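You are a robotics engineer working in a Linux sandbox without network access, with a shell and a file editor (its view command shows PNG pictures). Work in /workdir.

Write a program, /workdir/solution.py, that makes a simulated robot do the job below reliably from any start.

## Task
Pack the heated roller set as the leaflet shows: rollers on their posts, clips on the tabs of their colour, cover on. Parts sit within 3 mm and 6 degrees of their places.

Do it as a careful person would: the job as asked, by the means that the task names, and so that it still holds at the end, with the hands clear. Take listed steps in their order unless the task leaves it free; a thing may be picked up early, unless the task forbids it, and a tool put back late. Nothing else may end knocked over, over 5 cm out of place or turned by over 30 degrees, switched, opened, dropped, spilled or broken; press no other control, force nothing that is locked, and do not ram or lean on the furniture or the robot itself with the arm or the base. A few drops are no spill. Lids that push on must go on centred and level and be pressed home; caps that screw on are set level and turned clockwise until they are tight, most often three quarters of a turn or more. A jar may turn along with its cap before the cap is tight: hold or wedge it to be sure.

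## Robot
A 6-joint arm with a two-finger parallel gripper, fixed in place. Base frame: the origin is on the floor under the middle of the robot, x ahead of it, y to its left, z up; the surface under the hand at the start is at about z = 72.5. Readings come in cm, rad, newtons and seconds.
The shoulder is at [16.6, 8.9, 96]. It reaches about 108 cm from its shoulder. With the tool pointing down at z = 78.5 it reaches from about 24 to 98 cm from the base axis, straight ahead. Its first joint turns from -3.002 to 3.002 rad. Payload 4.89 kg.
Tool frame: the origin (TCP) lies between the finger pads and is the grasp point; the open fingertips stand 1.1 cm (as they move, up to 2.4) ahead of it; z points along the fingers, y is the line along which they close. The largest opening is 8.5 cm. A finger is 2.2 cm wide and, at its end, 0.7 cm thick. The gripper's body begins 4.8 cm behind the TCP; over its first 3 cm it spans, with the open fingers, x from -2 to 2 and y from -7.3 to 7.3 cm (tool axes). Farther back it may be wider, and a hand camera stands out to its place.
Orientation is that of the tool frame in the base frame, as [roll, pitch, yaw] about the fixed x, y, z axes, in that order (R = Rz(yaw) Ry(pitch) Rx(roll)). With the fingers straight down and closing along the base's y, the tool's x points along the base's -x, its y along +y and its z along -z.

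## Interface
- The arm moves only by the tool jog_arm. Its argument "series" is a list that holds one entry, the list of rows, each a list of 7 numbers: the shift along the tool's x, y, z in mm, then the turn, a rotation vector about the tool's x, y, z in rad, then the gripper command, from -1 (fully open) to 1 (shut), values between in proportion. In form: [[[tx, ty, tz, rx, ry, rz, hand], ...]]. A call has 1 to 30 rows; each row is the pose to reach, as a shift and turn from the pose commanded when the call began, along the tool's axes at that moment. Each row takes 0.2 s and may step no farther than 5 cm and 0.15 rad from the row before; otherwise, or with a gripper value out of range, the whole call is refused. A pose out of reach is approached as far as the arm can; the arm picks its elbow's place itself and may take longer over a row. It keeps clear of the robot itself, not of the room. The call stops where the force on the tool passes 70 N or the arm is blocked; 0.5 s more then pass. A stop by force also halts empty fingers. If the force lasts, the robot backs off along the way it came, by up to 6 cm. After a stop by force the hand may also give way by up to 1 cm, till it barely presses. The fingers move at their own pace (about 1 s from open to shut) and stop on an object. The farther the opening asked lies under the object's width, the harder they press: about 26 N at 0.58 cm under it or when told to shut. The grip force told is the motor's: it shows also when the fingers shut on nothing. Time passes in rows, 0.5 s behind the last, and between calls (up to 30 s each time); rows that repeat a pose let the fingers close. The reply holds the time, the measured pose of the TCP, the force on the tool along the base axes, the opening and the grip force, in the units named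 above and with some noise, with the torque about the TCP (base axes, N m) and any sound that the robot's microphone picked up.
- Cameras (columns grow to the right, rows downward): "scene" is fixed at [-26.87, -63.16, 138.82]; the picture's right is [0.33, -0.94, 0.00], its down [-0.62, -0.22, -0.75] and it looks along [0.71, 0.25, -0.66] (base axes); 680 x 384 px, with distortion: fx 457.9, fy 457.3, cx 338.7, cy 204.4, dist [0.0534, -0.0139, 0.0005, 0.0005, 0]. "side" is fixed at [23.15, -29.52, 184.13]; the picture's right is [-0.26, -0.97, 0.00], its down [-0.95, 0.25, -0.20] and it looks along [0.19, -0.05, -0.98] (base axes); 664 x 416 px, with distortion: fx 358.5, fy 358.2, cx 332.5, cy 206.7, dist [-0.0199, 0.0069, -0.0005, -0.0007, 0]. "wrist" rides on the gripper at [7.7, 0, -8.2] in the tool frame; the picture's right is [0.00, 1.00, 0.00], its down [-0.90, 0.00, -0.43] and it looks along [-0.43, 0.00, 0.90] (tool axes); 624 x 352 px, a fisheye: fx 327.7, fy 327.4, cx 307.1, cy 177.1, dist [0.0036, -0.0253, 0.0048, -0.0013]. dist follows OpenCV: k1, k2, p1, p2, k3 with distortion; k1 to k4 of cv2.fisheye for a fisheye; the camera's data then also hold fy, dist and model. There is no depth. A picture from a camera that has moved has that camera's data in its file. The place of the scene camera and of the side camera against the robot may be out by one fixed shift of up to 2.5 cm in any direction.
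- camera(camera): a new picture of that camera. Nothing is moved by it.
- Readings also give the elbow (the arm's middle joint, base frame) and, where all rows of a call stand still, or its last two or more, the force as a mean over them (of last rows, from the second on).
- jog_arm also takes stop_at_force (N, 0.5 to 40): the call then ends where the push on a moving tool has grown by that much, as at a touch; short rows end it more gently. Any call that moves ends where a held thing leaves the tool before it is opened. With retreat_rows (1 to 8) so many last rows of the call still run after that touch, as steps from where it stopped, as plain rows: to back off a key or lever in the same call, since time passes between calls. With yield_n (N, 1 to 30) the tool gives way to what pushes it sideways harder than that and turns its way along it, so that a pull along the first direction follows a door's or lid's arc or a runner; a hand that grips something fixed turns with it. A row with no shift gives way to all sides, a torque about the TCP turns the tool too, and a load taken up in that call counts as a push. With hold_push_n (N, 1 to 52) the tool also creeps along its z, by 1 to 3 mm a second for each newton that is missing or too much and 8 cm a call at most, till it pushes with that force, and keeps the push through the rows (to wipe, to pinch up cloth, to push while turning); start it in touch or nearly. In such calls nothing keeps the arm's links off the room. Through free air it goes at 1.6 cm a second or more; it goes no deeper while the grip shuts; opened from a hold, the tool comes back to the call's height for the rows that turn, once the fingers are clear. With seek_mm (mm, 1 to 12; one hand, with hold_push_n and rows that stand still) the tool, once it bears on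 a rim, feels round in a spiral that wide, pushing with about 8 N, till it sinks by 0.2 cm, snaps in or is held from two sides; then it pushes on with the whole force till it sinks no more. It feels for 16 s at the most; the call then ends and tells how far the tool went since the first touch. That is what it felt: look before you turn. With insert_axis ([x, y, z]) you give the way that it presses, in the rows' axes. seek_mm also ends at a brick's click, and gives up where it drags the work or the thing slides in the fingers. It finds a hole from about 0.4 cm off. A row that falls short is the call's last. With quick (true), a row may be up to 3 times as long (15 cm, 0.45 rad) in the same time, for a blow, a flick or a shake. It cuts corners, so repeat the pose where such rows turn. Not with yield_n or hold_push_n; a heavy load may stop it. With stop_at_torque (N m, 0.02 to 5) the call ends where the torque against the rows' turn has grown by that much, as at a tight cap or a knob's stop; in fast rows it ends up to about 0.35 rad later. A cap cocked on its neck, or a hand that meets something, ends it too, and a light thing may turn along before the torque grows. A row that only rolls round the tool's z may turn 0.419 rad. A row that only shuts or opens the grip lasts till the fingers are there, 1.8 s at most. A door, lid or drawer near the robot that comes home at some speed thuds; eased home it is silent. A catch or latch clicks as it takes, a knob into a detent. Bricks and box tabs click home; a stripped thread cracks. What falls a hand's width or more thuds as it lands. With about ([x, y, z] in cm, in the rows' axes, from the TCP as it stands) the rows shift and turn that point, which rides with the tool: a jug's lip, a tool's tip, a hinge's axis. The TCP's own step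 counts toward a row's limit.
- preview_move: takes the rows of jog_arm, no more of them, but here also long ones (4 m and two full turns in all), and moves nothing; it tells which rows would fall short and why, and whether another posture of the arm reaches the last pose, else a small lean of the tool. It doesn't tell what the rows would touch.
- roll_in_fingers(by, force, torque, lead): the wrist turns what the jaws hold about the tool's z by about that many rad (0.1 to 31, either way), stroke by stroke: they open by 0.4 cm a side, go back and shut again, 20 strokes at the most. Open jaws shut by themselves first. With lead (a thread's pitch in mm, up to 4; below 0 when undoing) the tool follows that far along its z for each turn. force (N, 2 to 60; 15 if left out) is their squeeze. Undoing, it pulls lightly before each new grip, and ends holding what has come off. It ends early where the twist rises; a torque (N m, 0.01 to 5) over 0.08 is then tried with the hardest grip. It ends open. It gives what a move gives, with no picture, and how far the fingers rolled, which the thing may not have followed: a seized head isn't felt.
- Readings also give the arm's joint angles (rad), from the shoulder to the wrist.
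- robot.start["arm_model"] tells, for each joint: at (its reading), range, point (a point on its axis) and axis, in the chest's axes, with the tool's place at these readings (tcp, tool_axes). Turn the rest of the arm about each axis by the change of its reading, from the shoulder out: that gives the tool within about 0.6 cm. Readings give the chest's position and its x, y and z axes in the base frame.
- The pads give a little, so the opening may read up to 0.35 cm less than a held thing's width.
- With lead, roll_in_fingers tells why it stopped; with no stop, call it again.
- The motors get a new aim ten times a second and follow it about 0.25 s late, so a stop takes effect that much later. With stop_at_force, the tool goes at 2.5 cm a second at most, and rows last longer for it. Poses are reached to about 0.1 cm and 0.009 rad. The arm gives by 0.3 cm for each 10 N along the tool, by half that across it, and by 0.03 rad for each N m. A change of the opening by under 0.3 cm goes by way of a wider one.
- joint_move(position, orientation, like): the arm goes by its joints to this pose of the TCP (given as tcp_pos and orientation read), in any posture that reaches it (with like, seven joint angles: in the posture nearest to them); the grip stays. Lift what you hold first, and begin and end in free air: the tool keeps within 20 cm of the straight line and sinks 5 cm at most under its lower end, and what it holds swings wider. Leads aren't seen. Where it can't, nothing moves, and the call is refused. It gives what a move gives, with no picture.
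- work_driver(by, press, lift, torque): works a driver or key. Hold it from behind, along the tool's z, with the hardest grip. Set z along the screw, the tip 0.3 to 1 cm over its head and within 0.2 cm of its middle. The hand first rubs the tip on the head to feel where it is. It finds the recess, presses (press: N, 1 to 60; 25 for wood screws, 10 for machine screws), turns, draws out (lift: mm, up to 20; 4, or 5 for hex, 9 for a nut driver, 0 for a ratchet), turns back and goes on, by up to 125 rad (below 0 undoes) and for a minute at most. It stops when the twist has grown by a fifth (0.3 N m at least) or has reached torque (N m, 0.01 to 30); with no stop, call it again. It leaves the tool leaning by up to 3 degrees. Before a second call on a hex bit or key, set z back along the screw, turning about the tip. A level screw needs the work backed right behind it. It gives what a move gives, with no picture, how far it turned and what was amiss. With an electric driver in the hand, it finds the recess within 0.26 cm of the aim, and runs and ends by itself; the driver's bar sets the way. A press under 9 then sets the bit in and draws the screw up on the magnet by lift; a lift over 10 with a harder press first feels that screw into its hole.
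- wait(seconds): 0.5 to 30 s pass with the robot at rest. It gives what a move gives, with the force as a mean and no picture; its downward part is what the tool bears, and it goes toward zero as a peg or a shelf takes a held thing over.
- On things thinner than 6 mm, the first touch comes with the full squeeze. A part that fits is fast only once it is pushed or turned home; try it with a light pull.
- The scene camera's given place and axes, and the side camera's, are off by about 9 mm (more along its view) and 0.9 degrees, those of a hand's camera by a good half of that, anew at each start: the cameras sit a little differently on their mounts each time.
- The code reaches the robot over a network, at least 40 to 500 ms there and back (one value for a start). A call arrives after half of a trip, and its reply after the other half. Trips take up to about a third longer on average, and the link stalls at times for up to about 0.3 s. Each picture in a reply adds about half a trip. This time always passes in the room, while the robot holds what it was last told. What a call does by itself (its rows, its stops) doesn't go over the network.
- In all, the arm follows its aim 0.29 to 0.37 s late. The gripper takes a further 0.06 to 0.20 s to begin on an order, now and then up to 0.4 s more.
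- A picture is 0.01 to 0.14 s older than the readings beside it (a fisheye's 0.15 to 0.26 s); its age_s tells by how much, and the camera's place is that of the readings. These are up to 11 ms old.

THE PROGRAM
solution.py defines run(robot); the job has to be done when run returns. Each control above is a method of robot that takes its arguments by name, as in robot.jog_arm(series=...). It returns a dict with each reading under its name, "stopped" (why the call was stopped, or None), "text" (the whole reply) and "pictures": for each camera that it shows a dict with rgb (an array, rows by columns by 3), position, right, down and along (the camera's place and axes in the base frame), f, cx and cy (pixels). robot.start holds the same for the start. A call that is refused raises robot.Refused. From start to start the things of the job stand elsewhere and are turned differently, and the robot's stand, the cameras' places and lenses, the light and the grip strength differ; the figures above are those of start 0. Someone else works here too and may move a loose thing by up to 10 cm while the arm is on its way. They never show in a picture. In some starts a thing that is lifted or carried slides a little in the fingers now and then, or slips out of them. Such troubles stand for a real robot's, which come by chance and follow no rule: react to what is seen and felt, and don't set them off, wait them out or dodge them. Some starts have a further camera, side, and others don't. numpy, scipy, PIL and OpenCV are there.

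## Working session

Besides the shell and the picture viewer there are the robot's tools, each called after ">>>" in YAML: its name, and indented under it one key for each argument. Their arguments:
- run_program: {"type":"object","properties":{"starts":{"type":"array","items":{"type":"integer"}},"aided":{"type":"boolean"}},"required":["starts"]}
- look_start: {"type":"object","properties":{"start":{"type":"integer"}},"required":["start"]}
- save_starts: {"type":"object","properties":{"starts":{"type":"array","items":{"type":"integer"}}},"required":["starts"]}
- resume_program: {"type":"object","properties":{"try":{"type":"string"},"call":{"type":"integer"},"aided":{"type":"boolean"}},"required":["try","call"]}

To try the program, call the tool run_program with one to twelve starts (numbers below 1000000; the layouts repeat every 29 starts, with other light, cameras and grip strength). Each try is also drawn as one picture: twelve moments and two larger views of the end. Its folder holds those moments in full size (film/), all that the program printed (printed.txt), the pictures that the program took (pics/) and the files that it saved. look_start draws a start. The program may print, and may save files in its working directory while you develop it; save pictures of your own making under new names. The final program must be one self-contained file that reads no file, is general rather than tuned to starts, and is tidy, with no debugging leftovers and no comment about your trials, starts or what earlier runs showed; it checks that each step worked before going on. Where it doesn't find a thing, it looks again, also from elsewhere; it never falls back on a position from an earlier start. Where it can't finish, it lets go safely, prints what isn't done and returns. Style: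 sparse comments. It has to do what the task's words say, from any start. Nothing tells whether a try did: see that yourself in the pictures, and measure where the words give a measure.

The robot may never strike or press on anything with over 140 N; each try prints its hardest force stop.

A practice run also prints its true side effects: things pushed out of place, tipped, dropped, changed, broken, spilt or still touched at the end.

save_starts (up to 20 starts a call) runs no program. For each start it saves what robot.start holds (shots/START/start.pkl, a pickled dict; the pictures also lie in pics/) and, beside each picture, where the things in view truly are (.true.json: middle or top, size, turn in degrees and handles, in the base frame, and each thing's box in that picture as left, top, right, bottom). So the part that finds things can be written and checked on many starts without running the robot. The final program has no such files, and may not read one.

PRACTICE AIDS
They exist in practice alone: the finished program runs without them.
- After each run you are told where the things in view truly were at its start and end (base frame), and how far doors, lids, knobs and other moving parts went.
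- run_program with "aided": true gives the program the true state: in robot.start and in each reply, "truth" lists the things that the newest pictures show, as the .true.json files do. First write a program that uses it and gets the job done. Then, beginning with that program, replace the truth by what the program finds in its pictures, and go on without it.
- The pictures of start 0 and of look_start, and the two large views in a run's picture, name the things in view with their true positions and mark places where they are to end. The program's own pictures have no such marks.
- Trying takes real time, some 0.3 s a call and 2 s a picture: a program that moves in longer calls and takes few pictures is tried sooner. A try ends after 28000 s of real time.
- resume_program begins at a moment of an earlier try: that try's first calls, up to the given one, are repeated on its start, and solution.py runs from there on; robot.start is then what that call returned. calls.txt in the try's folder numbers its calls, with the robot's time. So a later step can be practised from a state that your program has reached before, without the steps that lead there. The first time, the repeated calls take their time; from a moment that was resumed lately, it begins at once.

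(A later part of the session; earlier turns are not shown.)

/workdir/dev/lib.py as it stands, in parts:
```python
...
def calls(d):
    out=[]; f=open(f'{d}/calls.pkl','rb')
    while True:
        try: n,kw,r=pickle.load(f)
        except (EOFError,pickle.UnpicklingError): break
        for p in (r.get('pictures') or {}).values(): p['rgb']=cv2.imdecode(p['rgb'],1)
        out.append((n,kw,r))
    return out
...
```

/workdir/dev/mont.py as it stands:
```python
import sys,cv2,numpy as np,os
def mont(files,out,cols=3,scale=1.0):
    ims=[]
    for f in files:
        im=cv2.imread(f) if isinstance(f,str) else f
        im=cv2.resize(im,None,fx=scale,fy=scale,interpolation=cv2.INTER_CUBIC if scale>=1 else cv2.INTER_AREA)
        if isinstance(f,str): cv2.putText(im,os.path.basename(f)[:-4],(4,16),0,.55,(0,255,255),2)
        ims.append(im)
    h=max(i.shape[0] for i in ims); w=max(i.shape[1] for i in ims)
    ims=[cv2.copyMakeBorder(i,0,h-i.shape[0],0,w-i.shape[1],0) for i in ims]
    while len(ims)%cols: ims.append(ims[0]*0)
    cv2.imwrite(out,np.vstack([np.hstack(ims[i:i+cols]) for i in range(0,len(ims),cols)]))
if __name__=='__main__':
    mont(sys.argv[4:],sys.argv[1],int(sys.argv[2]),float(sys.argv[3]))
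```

View /workdir/runs/019_start312/film.png

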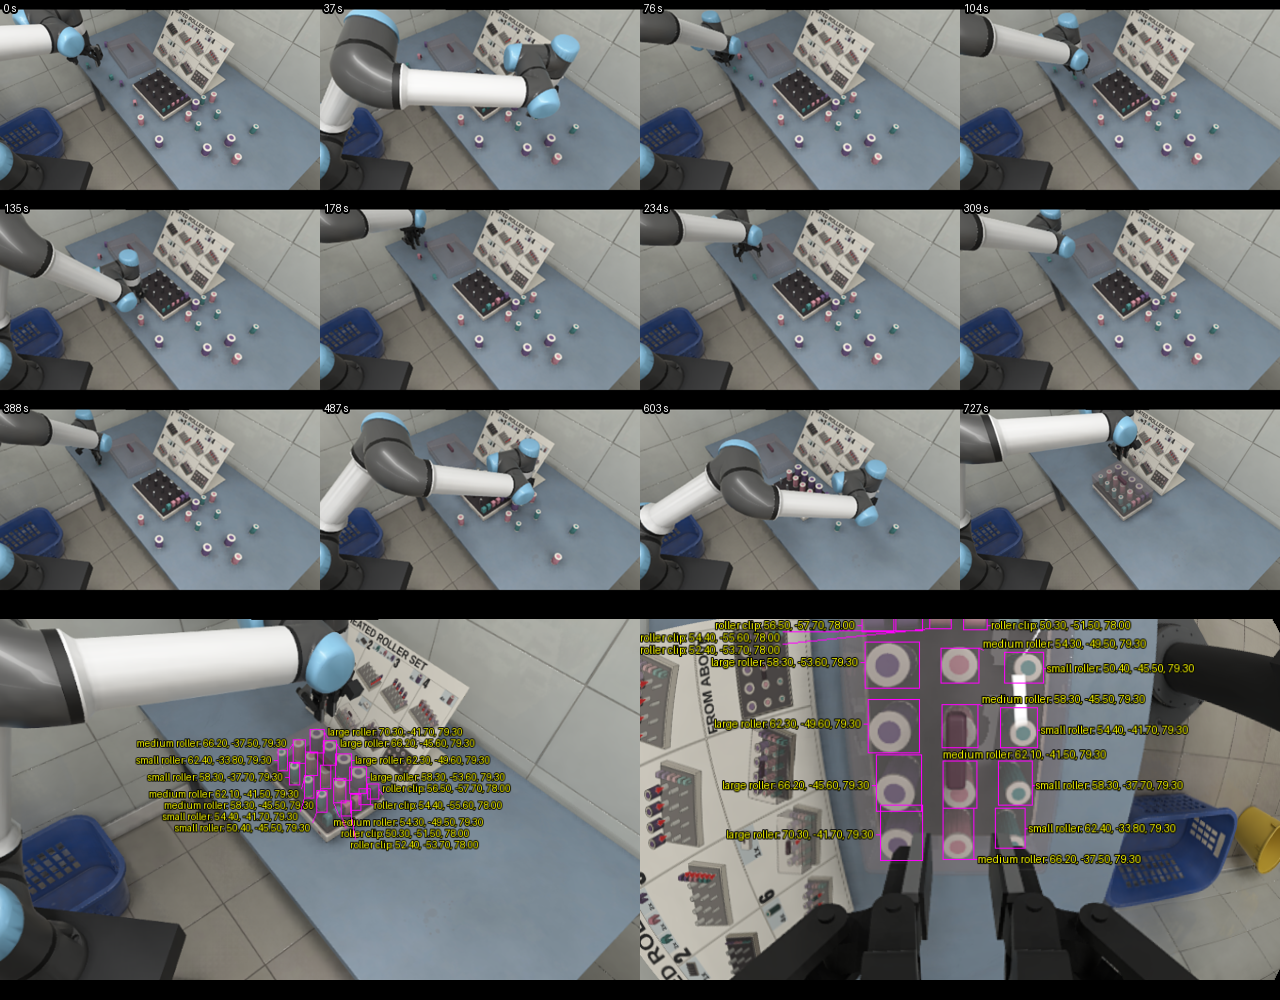

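```bash
cd /workdir; sed -n 1,6p runs/019_start312/calls.txt | cut -c1-250; cat runs/019_start*/calls.txt | sed -E 's/^ *[0-9]+[ .:]*//; s/[0-9]+(\.[0-9]+)?/N/g' | cut -c1-110 | sort | uniq -c | sort -rn | head -20; ls runs/019_start312/pics | head -5; ls runs/019_start312/pics | wc -l; cat dev/lib.py | head -70
```

```text
1 1.4 s jog_arm
2 4.2 s jog_arm
3 4.3 s camera
4 8.9 s jog_arm
5 9.0 s camera
6 11.4 s jog_arm
   2001 N s jog_arm
    936 N s camera
000_scene.json
000_scene.png
000_side.json
000_side.png
000_wrist.json
196
import glob,pickle,sys,time,os
os.environ['OPENBLAS_NUM_THREADS']='1'
sys.path.insert(0,'/workdir/dev')
from mont import mont
for _f in sorted(glob.glob('/workdir/src/*.py')): exec(compile(open(_f).read(),_f,'exec'))
np.set_printoptions(precision=2,suppress=True,linewidth=170)
def start(s): return pickle.load(open(f'/workdir/shots/{s}/start.pkl','rb'))
def tool_of(r): return pose(r['tcp_pos'],Rotation.from_euler('xyz',r['orientation']).as_matrix())
def cam_of(p): return pose(p['position'],Rotation.from_matrix(np.array([p['right'],p['down'],p['along']]).T).as_matrix())
def draw(im,view,P,col=(0,255,255),k=1):
    for u in view.project(P).reshape(-1,2):
        if np.all(abs(u)<3000): cv2.circle(im,tuple(np.round((u*k+(k-1)/2)*8).astype(int)),6,col,-1,cv2.LINE_AA,3)
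def rect(h,z,n=30):
    t=np.linspace(-1,1,n); o=np.ones(n)
    return np.vstack([np.c_[a*h[0],b*h[1],o*z] for a,b in ((t,o),(t,-o),(o,t),(-o,t))])
def calls(d):
    out=[]; f=open(f'{d}/calls.pkl','rb')
    while True:
        try: n,kw,r=pickle.load(f)
        except (EOFError,pickle.UnpicklingError): break
        for p in (r.get('pictures') or {}).values(): p['rgb']=cv2.imdecode(p['rgb'],1)
        out.append((n,kw,r))
    return out
def shots_of(C):
    last=C[0][2]; out=[]
    for n,kw,r in C[1:]:
        if 'tcp_pos' in r: last=r
        if n=='camera' and 'wrist' in r['pictures']: out.append((r['pictures']['wrist'],tool_of(last),last['gripper_width']))
    return out
import json
COL={'large':'purple','medium':'pink','small':'teal'}
def truth(s): return json.load(open(f'/workdir/shots/{s%29}/pics/000_side.true.json'))['things']
def overlay(view,bench,k=1):
    im=cv2.resize(view.rgb[...,::-1],None,fx=k,fy=k,interpolation=cv2.INTER_CUBIC)
    for t in bench.standing():
        for P in ([apply(t.T,p) for p in PIECES[t.kind]] if t.kind!='roller' else [t.solids()[0].corners()])+([t.solids()[0].corners()] if t.kind=='cover' else []):
            if ((P-view.p)@view.R[:,2]).min()>1:
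                h=cv2.convexHull(np.round((view.project(P)*k+(k-1)/2)*8).astype('i4')); cv2.polylines(im,[h],True,(0,0,255) if t.lost else (0,255,255),1,cv2.LINE_AA,3)
    draw(im,view,apply(bench.base,rect(DECK_HALF,DECK)),(0,255,0),k)
    return im
def log(*a): print(*a)
def surveyed(s):
    C=calls(f'/workdir/runs/006_start{s}'); S=C[0][2]; M=inverse(tool_of(S))@cam_of(S['pictures']['wrist'])
    sh=shots_of(C); tint=table_tint(sh[0][0]['rgb']); V=[View(p,T,w,M,tint) for p,T,w in sh]
    b=find_base(V[:1],V[0].on_level(V[0].middle,72.5),72.5)
    M2,z,ok=calibrate(V,M,72.5)
    for v in V: v.remount(M2)
    b=find_base(V,b[:3,3],z)
    o=find_table(V,b); B=Bench(b,o,find_leaflet(V,b,o)); B.refresh(*V,tumbled=False)
    return S,B,Chain(S),V
def keep(*a): pass
def _rich(o,memo):
    if isinstance(o,list): return [_rich(x,memo) for x in o]
    if isinstance(o,dict) and '__class' in o:
        if id(o) not in memo:
            memo[id(o)]=n=object.__new__(globals()[o['__class']])
            n.__dict__.update({k:_rich(v,memo) for k,v in o.items() if k!='__class'})
        return memo[id(o)]
    return o
def kept(d,tag=None):
    f=open(f'{d}/kept.pkl','rb'); out=[]
    while True:
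        try: t,n,s=pickle.load(f)
        except EOFError: return out
        if tag in (None,t): s['bench']=_rich(s['bench'],{}); s['bench'].__dict__.setdefault('failed',[]); out.append((t,n,s))
def view_at(C,i,s):
    while C[i][0]!='camera': i+=1
    r=next(c[2] for c in C[i::-1] if 'tcp_pos' in c[2])
    return View(C[i][2]['pictures']['wrist'],tool_of(r),r['gripper_width'],s['mount'],s['tint'])
def show_patch(p,th,T,k=4):
```

```bash
cd /workdir; cat runs/019_start312/pics/$(ls runs/019_start312/pics | grep wrist.json | sed -n 30p); echo; ls runs/019_start312/pics | tail -4; cat dev/mont.py; python - <<'EOF'
import cv2,glob,numpy as np
ims=[]
for d in sorted(glob.glob('/workdir/runs/019_*')):
    f=sorted(glob.glob(d+'/pics/*_wrist.png'))[-1]
    im=cv2.imread(f); im=cv2.resize(im,(520,293)); cv2.putText(im,d[-3:],(5,20),0,0.7,(0,255,255),2); ims.append(im)
cv2.imwrite('/workdir/view/a.png',np.vstack([np.hstack(ims[i:i+3]) for i in range(0,12,3)]))
EOF
```

```text
{"position": [53.25, -54.18, 93.32], "right": [0.7074, 0.7068, 0.004], "down": [0.5935, -0.5969, 0.5399], "along": [0.384, -0.3795, -0.8417], "f": 327.7, "cx": 307.1, "cy": 177.1, "fy": 327.4, "dist": [0.0036, -0.0253, 0.0048, -0.0013], "model": "fisheye", "age_s": 0.204}
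332_wrist.json
332_wrist.png
337_wrist.json
337_wrist.png
import sys,cv2,numpy as np,os
def mont(files,out,cols=3,scale=1.0):
    ims=[]
    for f in files:
        im=cv2.imread(f) if isinstance(f,str) else f
        im=cv2.resize(im,None,fx=scale,fy=scale,interpolation=cv2.INTER_CUBIC if scale>=1 else cv2.INTER_AREA)
        if isinstance(f,str): cv2.putText(im,os.path.basename(f)[:-4],(4,16),0,.55,(0,255,255),2)
        ims.append(im)
    h=max(i.shape[0] for i in ims); w=max(i.shape[1] for i in ims)
    ims=[cv2.copyMakeBorder(i,0,h-i.shape[0],0,w-i.shape[1],0) for i in ims]
    while len(ims)%cols: ims.append(ims[0]*0)
    cv2.imwrite(out,np.vstack([np.hstack(ims[i:i+cols]) for i in range(0,len(ims),cols)]))
if __name__=='__main__':
    mont(sys.argv[4:],sys.argv[1],int(sys.argv[2]),float(sys.argv[3]))
```

View /workdir/view/a.png

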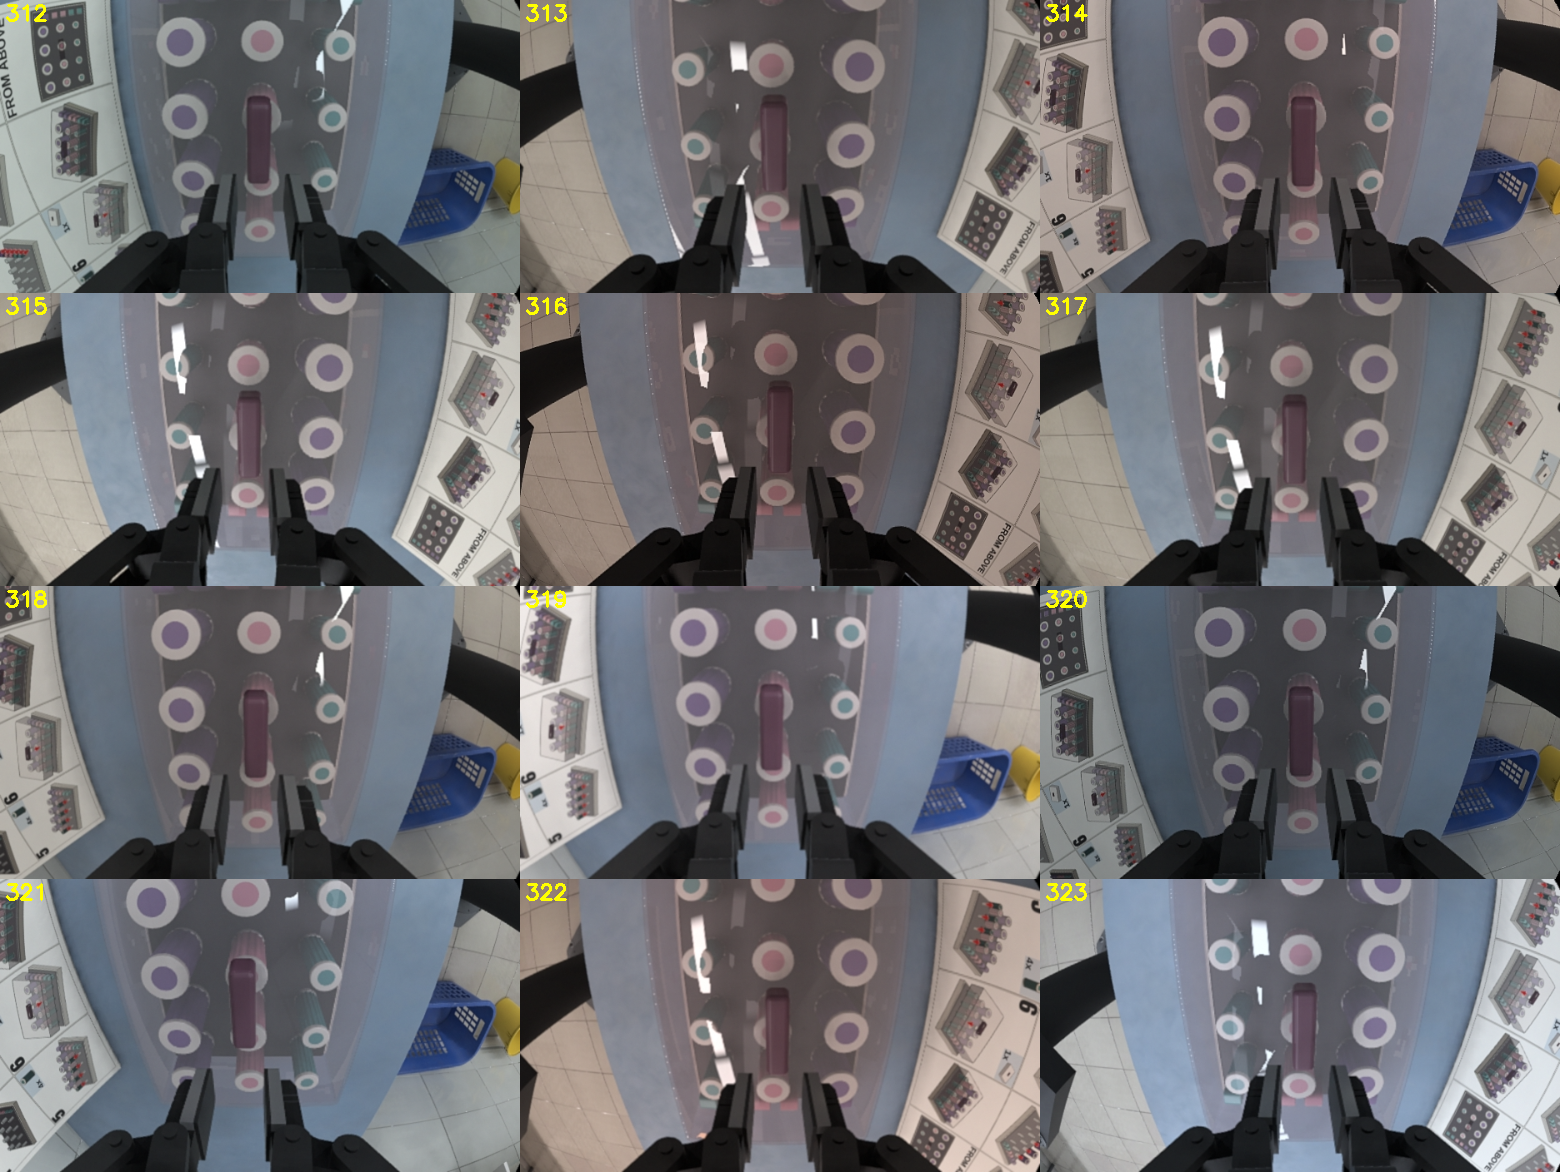

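```bash
cd /workdir; python - <<'EOF'
import sys,glob; sys.path.insert(0,'dev')
from mont import mont
f=sorted(glob.glob('runs/019_start312/pics/*_wrist.png'))
print(len(f))
mont(f[16:52],'view/a.png',6,0.45)
EOF
```

```text
96
```

View /workdir/view/a.png

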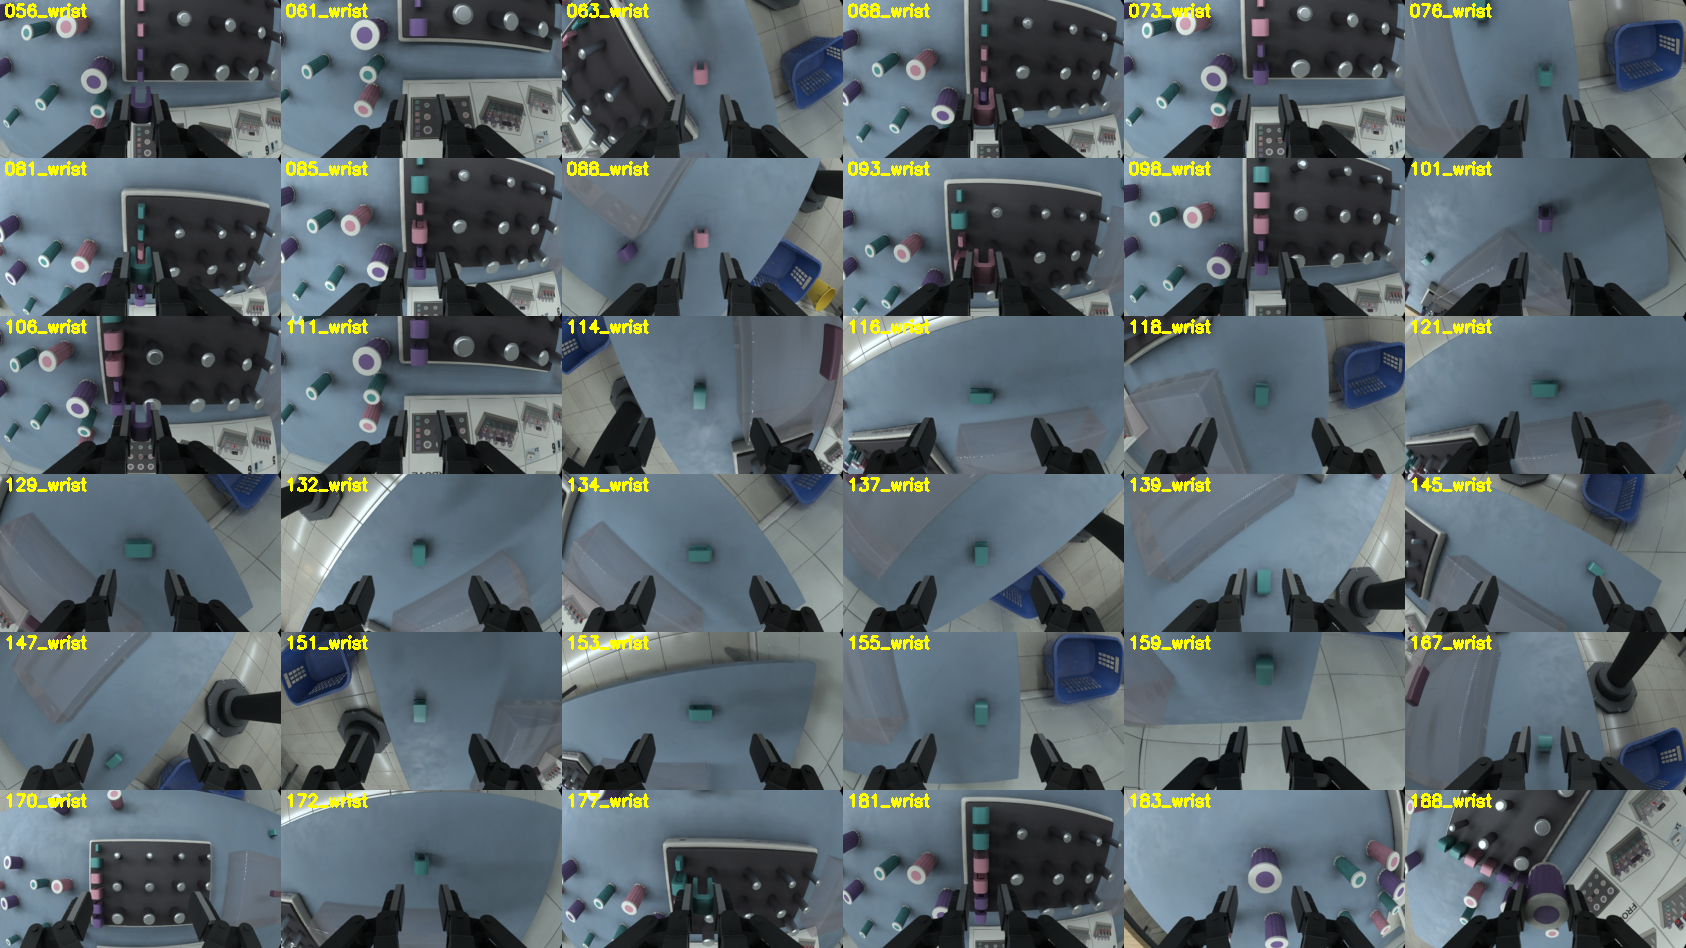

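```bash
cd /workdir; python - <<'EOF'
import sys,glob; sys.path.insert(0,'dev')
from mont import mont
f=sorted(glob.glob('runs/019_start312/pics/*_wrist.png'))
mont(f[7:19],'view/a.png',6,0.45)
EOF
sed -n 20,48p runs/019_start312/calls.txt | tr '\n' ';'
python - <<'EOF'
# pattern of calls between pictures per run: J counts
import glob
for d in sorted(glob.glob('/workdir/runs/019_*')):
    s=''.join('c' if 'camera' in l else 'j' for l in open(d+'/calls.txt'))
    print(d[-3:],' '.join(str(len(x)) for x in s.split('c')))
EOF
```

```text
20 52.1 s camera;21 69.7 s jog_arm;22 69.8 s camera;23 74.2 s jog_arm;24 75.8 s jog_arm;25 77.3 s jog_arm;26 79.0 s jog_arm;27 79.1 s camera;28 84.7 s jog_arm;29 84.8 s camera;30 89.6 s jog_arm;31 90.9 s jog_arm;32 94.0 s jog_arm;33 97.7 s jog_arm;34 97.8 s camera;35 104.4 s jog_arm;36 104.5 s camera;37 107.1 s jog_arm;38 107.2 s camera;39 111.9 s jog_arm;40 113.4 s jog_arm;41 118.0 s jog_arm;42 118.1 s camera;43 122.5 s jog_arm;44 124.0 s jog_arm;45 125.8 s jog_arm;46 125.8 s camera;47 130.4 s jog_arm;48 130.5 s camera;312 2 1 1 1 1 1 2 1 1 1 4 1 4 1 1 3 3 1 3 3 1 3 3 1 3 4 1 3 4 1 1 1 1 6 2 1 1 1 4 1 2 1 1 2 6 2 1 3 3 1 3 3 1 1 1 3 3 1 3 3 1 3 3 1 3 3 1 3 3 1 3 3 1 3 3 1 3 3 1 3 3 1 3 3 1 3 3 1 1 1 1 1 1 3 4 1
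313 2 1 1 1 1 1 2 1 1 1 3 3 1 3 4 1 3 4 1 3 4 1 1 3 4 1 3 3 1 1 3 3 1 1 1 3 3 1 3 3 1 3 3 1 3 3 1 3 3 1 3 3 1 3 3 1 1 1 3 4 1 3 3 1 3 4 1 3 3 1 1 1 1 1 3 4 1
314 2 1 1 1 1 1 2 1 1 1 3 3 1 3 3 1 3 3 1 3 3 1 6 2 4 4 1 6 2 3 3 1 3 3 1 3 3 1 3 3 1 3 3 1 3 3 1 3 3 1 3 3 1 3 3 1 3 3 1 3 3 1 3 3 1 3 3 1 1 1 1 1 3 3 1
315 2 1 1 1 1 1 2 1 1 1 3 4 1 3 3 1 3 4 1 3 4 1 3 4 1 2 3 3 1 3 3 1 3 3 1 3 3 1 3 3 1 3 3 1 3 3 1 3 3 1 3 3 1 1 1 3 3 1 3 3 1 3 3 1 3 3 1 1 1 1 1 3 4 1
316 2 1 1 1 1 1 2 1 1 1 3 3 1 3 4 1 3 3 1 3 4 1 3 4 1 3 3 1 4 1 3 3 1 3 3 1 3 3 1 1 1 1 3 3 1 3 3 1 1 1 3 3 1 3 3 1 3 3 1 3 3 1 3 3 1 3 3 1 3 3 1 1 1 1 1 3 4 1
317 2 1 1 1 1 1 2 1 1 1 3 3 1 3 3 1 3 3 1 3 3 1 3 3 1 3 3 1 1 3 3 1 3 3 1 1 1 3 3 1 3 3 1 3 3 1 3 3 1 3 3 1 3 3 1 1 1 3 3 1 3 3 1 4 1 1 3 3 1 3 3 1 1 1 1 1 4 3 1
318 2 1 1 1 1 1 2 1 1 1 1 3 4 1 3 4 1 3 4 1 3 4 1 3 3 1 3 4 1 3 1 3 1 3 3 1 1 1 3 3 1 3 3 1 3 3 1 3 3 1 3 3 1 3 3 1 3 3 1 4 1 3 3 1 3 3 1 1 1 1 6 1 3 3 1 1 1 1 1 3 4 1
319 2 1 1 1 1 1 2 1 1 1 3 3 1 3 3 1 4 1 1 3 3 1 3 3 1 3 3 1 3 3 1 3 3 1 3 3 1 3 3 1 3 3 1 3 3 1 3 3 1 3 3 1 3 3 1 3 3 1 3 3 1 3 3 1 3 3 1 1 1 1 1 3 4 1
320 2 1 1 1 1 1 2 1 1 1 3 4 1 3 4 1 3 4 1 3 3 1 3 4 1 3 3 1 3 3 1 3 3 1 1 1 3 3 1 4 1 1 1 1 1 1 1 1 1 6 2 1 1 1 6 2 3 3 1 3 3 1 3 3 1 3 4 1 3 3 1 3 3 1 3 3 1 3 3 1 3 3 1 1 1 1 1 3 3 1
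321 2 1 1 1 1 1 2 1 1 1 3 3 1 3 3 1 3 3 1 1 3 3 1 1 3 3 1 3 3 1 3 3 1 3 3 1 1 1 3 3 1 3 3 1 3 3 1 3 3 1 3 3 1 3 3 1 3 3 1 3 3 1 3 3 1 3 3 1 1 1 1 3 3 1
322 2 1 1 1 1 1 2 1 1 1 3 4 1 3 4 1 3 3 1 3 4 1 3 3 1 3 4 1 3 3 1 3 3 1 3 3 1 3 3 1 3 3 1 3 3 1 3 3 1 3 3 1 3 3 1 3 3 1 3 3 1 3 4 1 1 1 1 1 3 4 1
323 2 1 1 1 1 1 2 1 1 1 3 3 1 4 1 3 3 1 3 3 1 3 3 1 3 3 1 1 1 1 6 2 3 3 1 3 3 1 3 3 1 3 3 1 3 3 1 3 3 1 3 3 1 3 3 1 3 3 1 3 3 1 3 3 1 3 3 1 3 3 1 1 1 1 1 3 3 1
```

View /workdir/view/a.png

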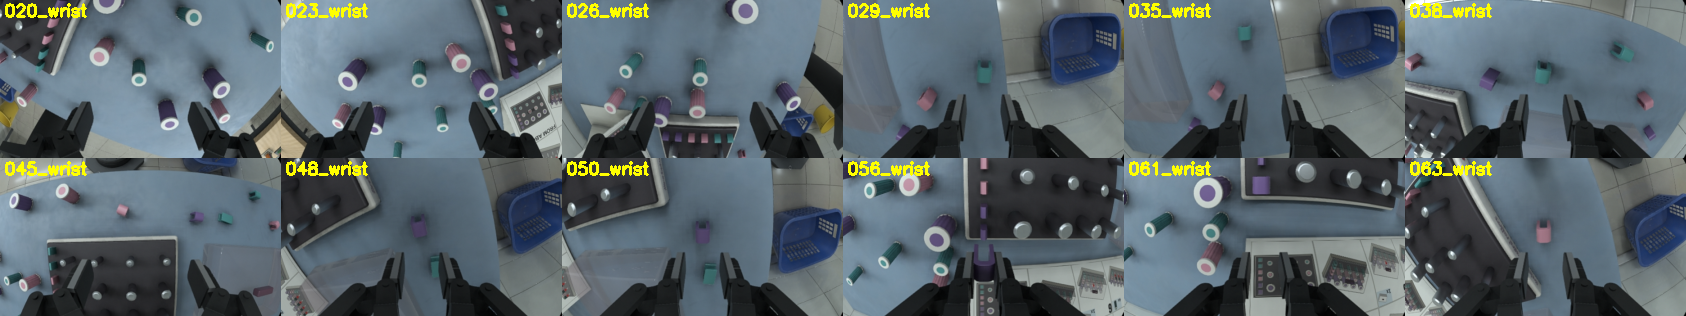

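```bash
cd /workdir; python - <<'EOF'
import sys,glob,cv2; sys.path.insert(0,'dev')
from mont import mont
f=sorted(glob.glob('runs/019_start313/pics/*_wrist.png'))
mont(f[1:7],'view/a.png',3,0.9)
EOF
ls view | head -50
```

```text
a.png
all_scene.png
all_wrist.png
b.png
scene.png
side.png
wrist.png
```

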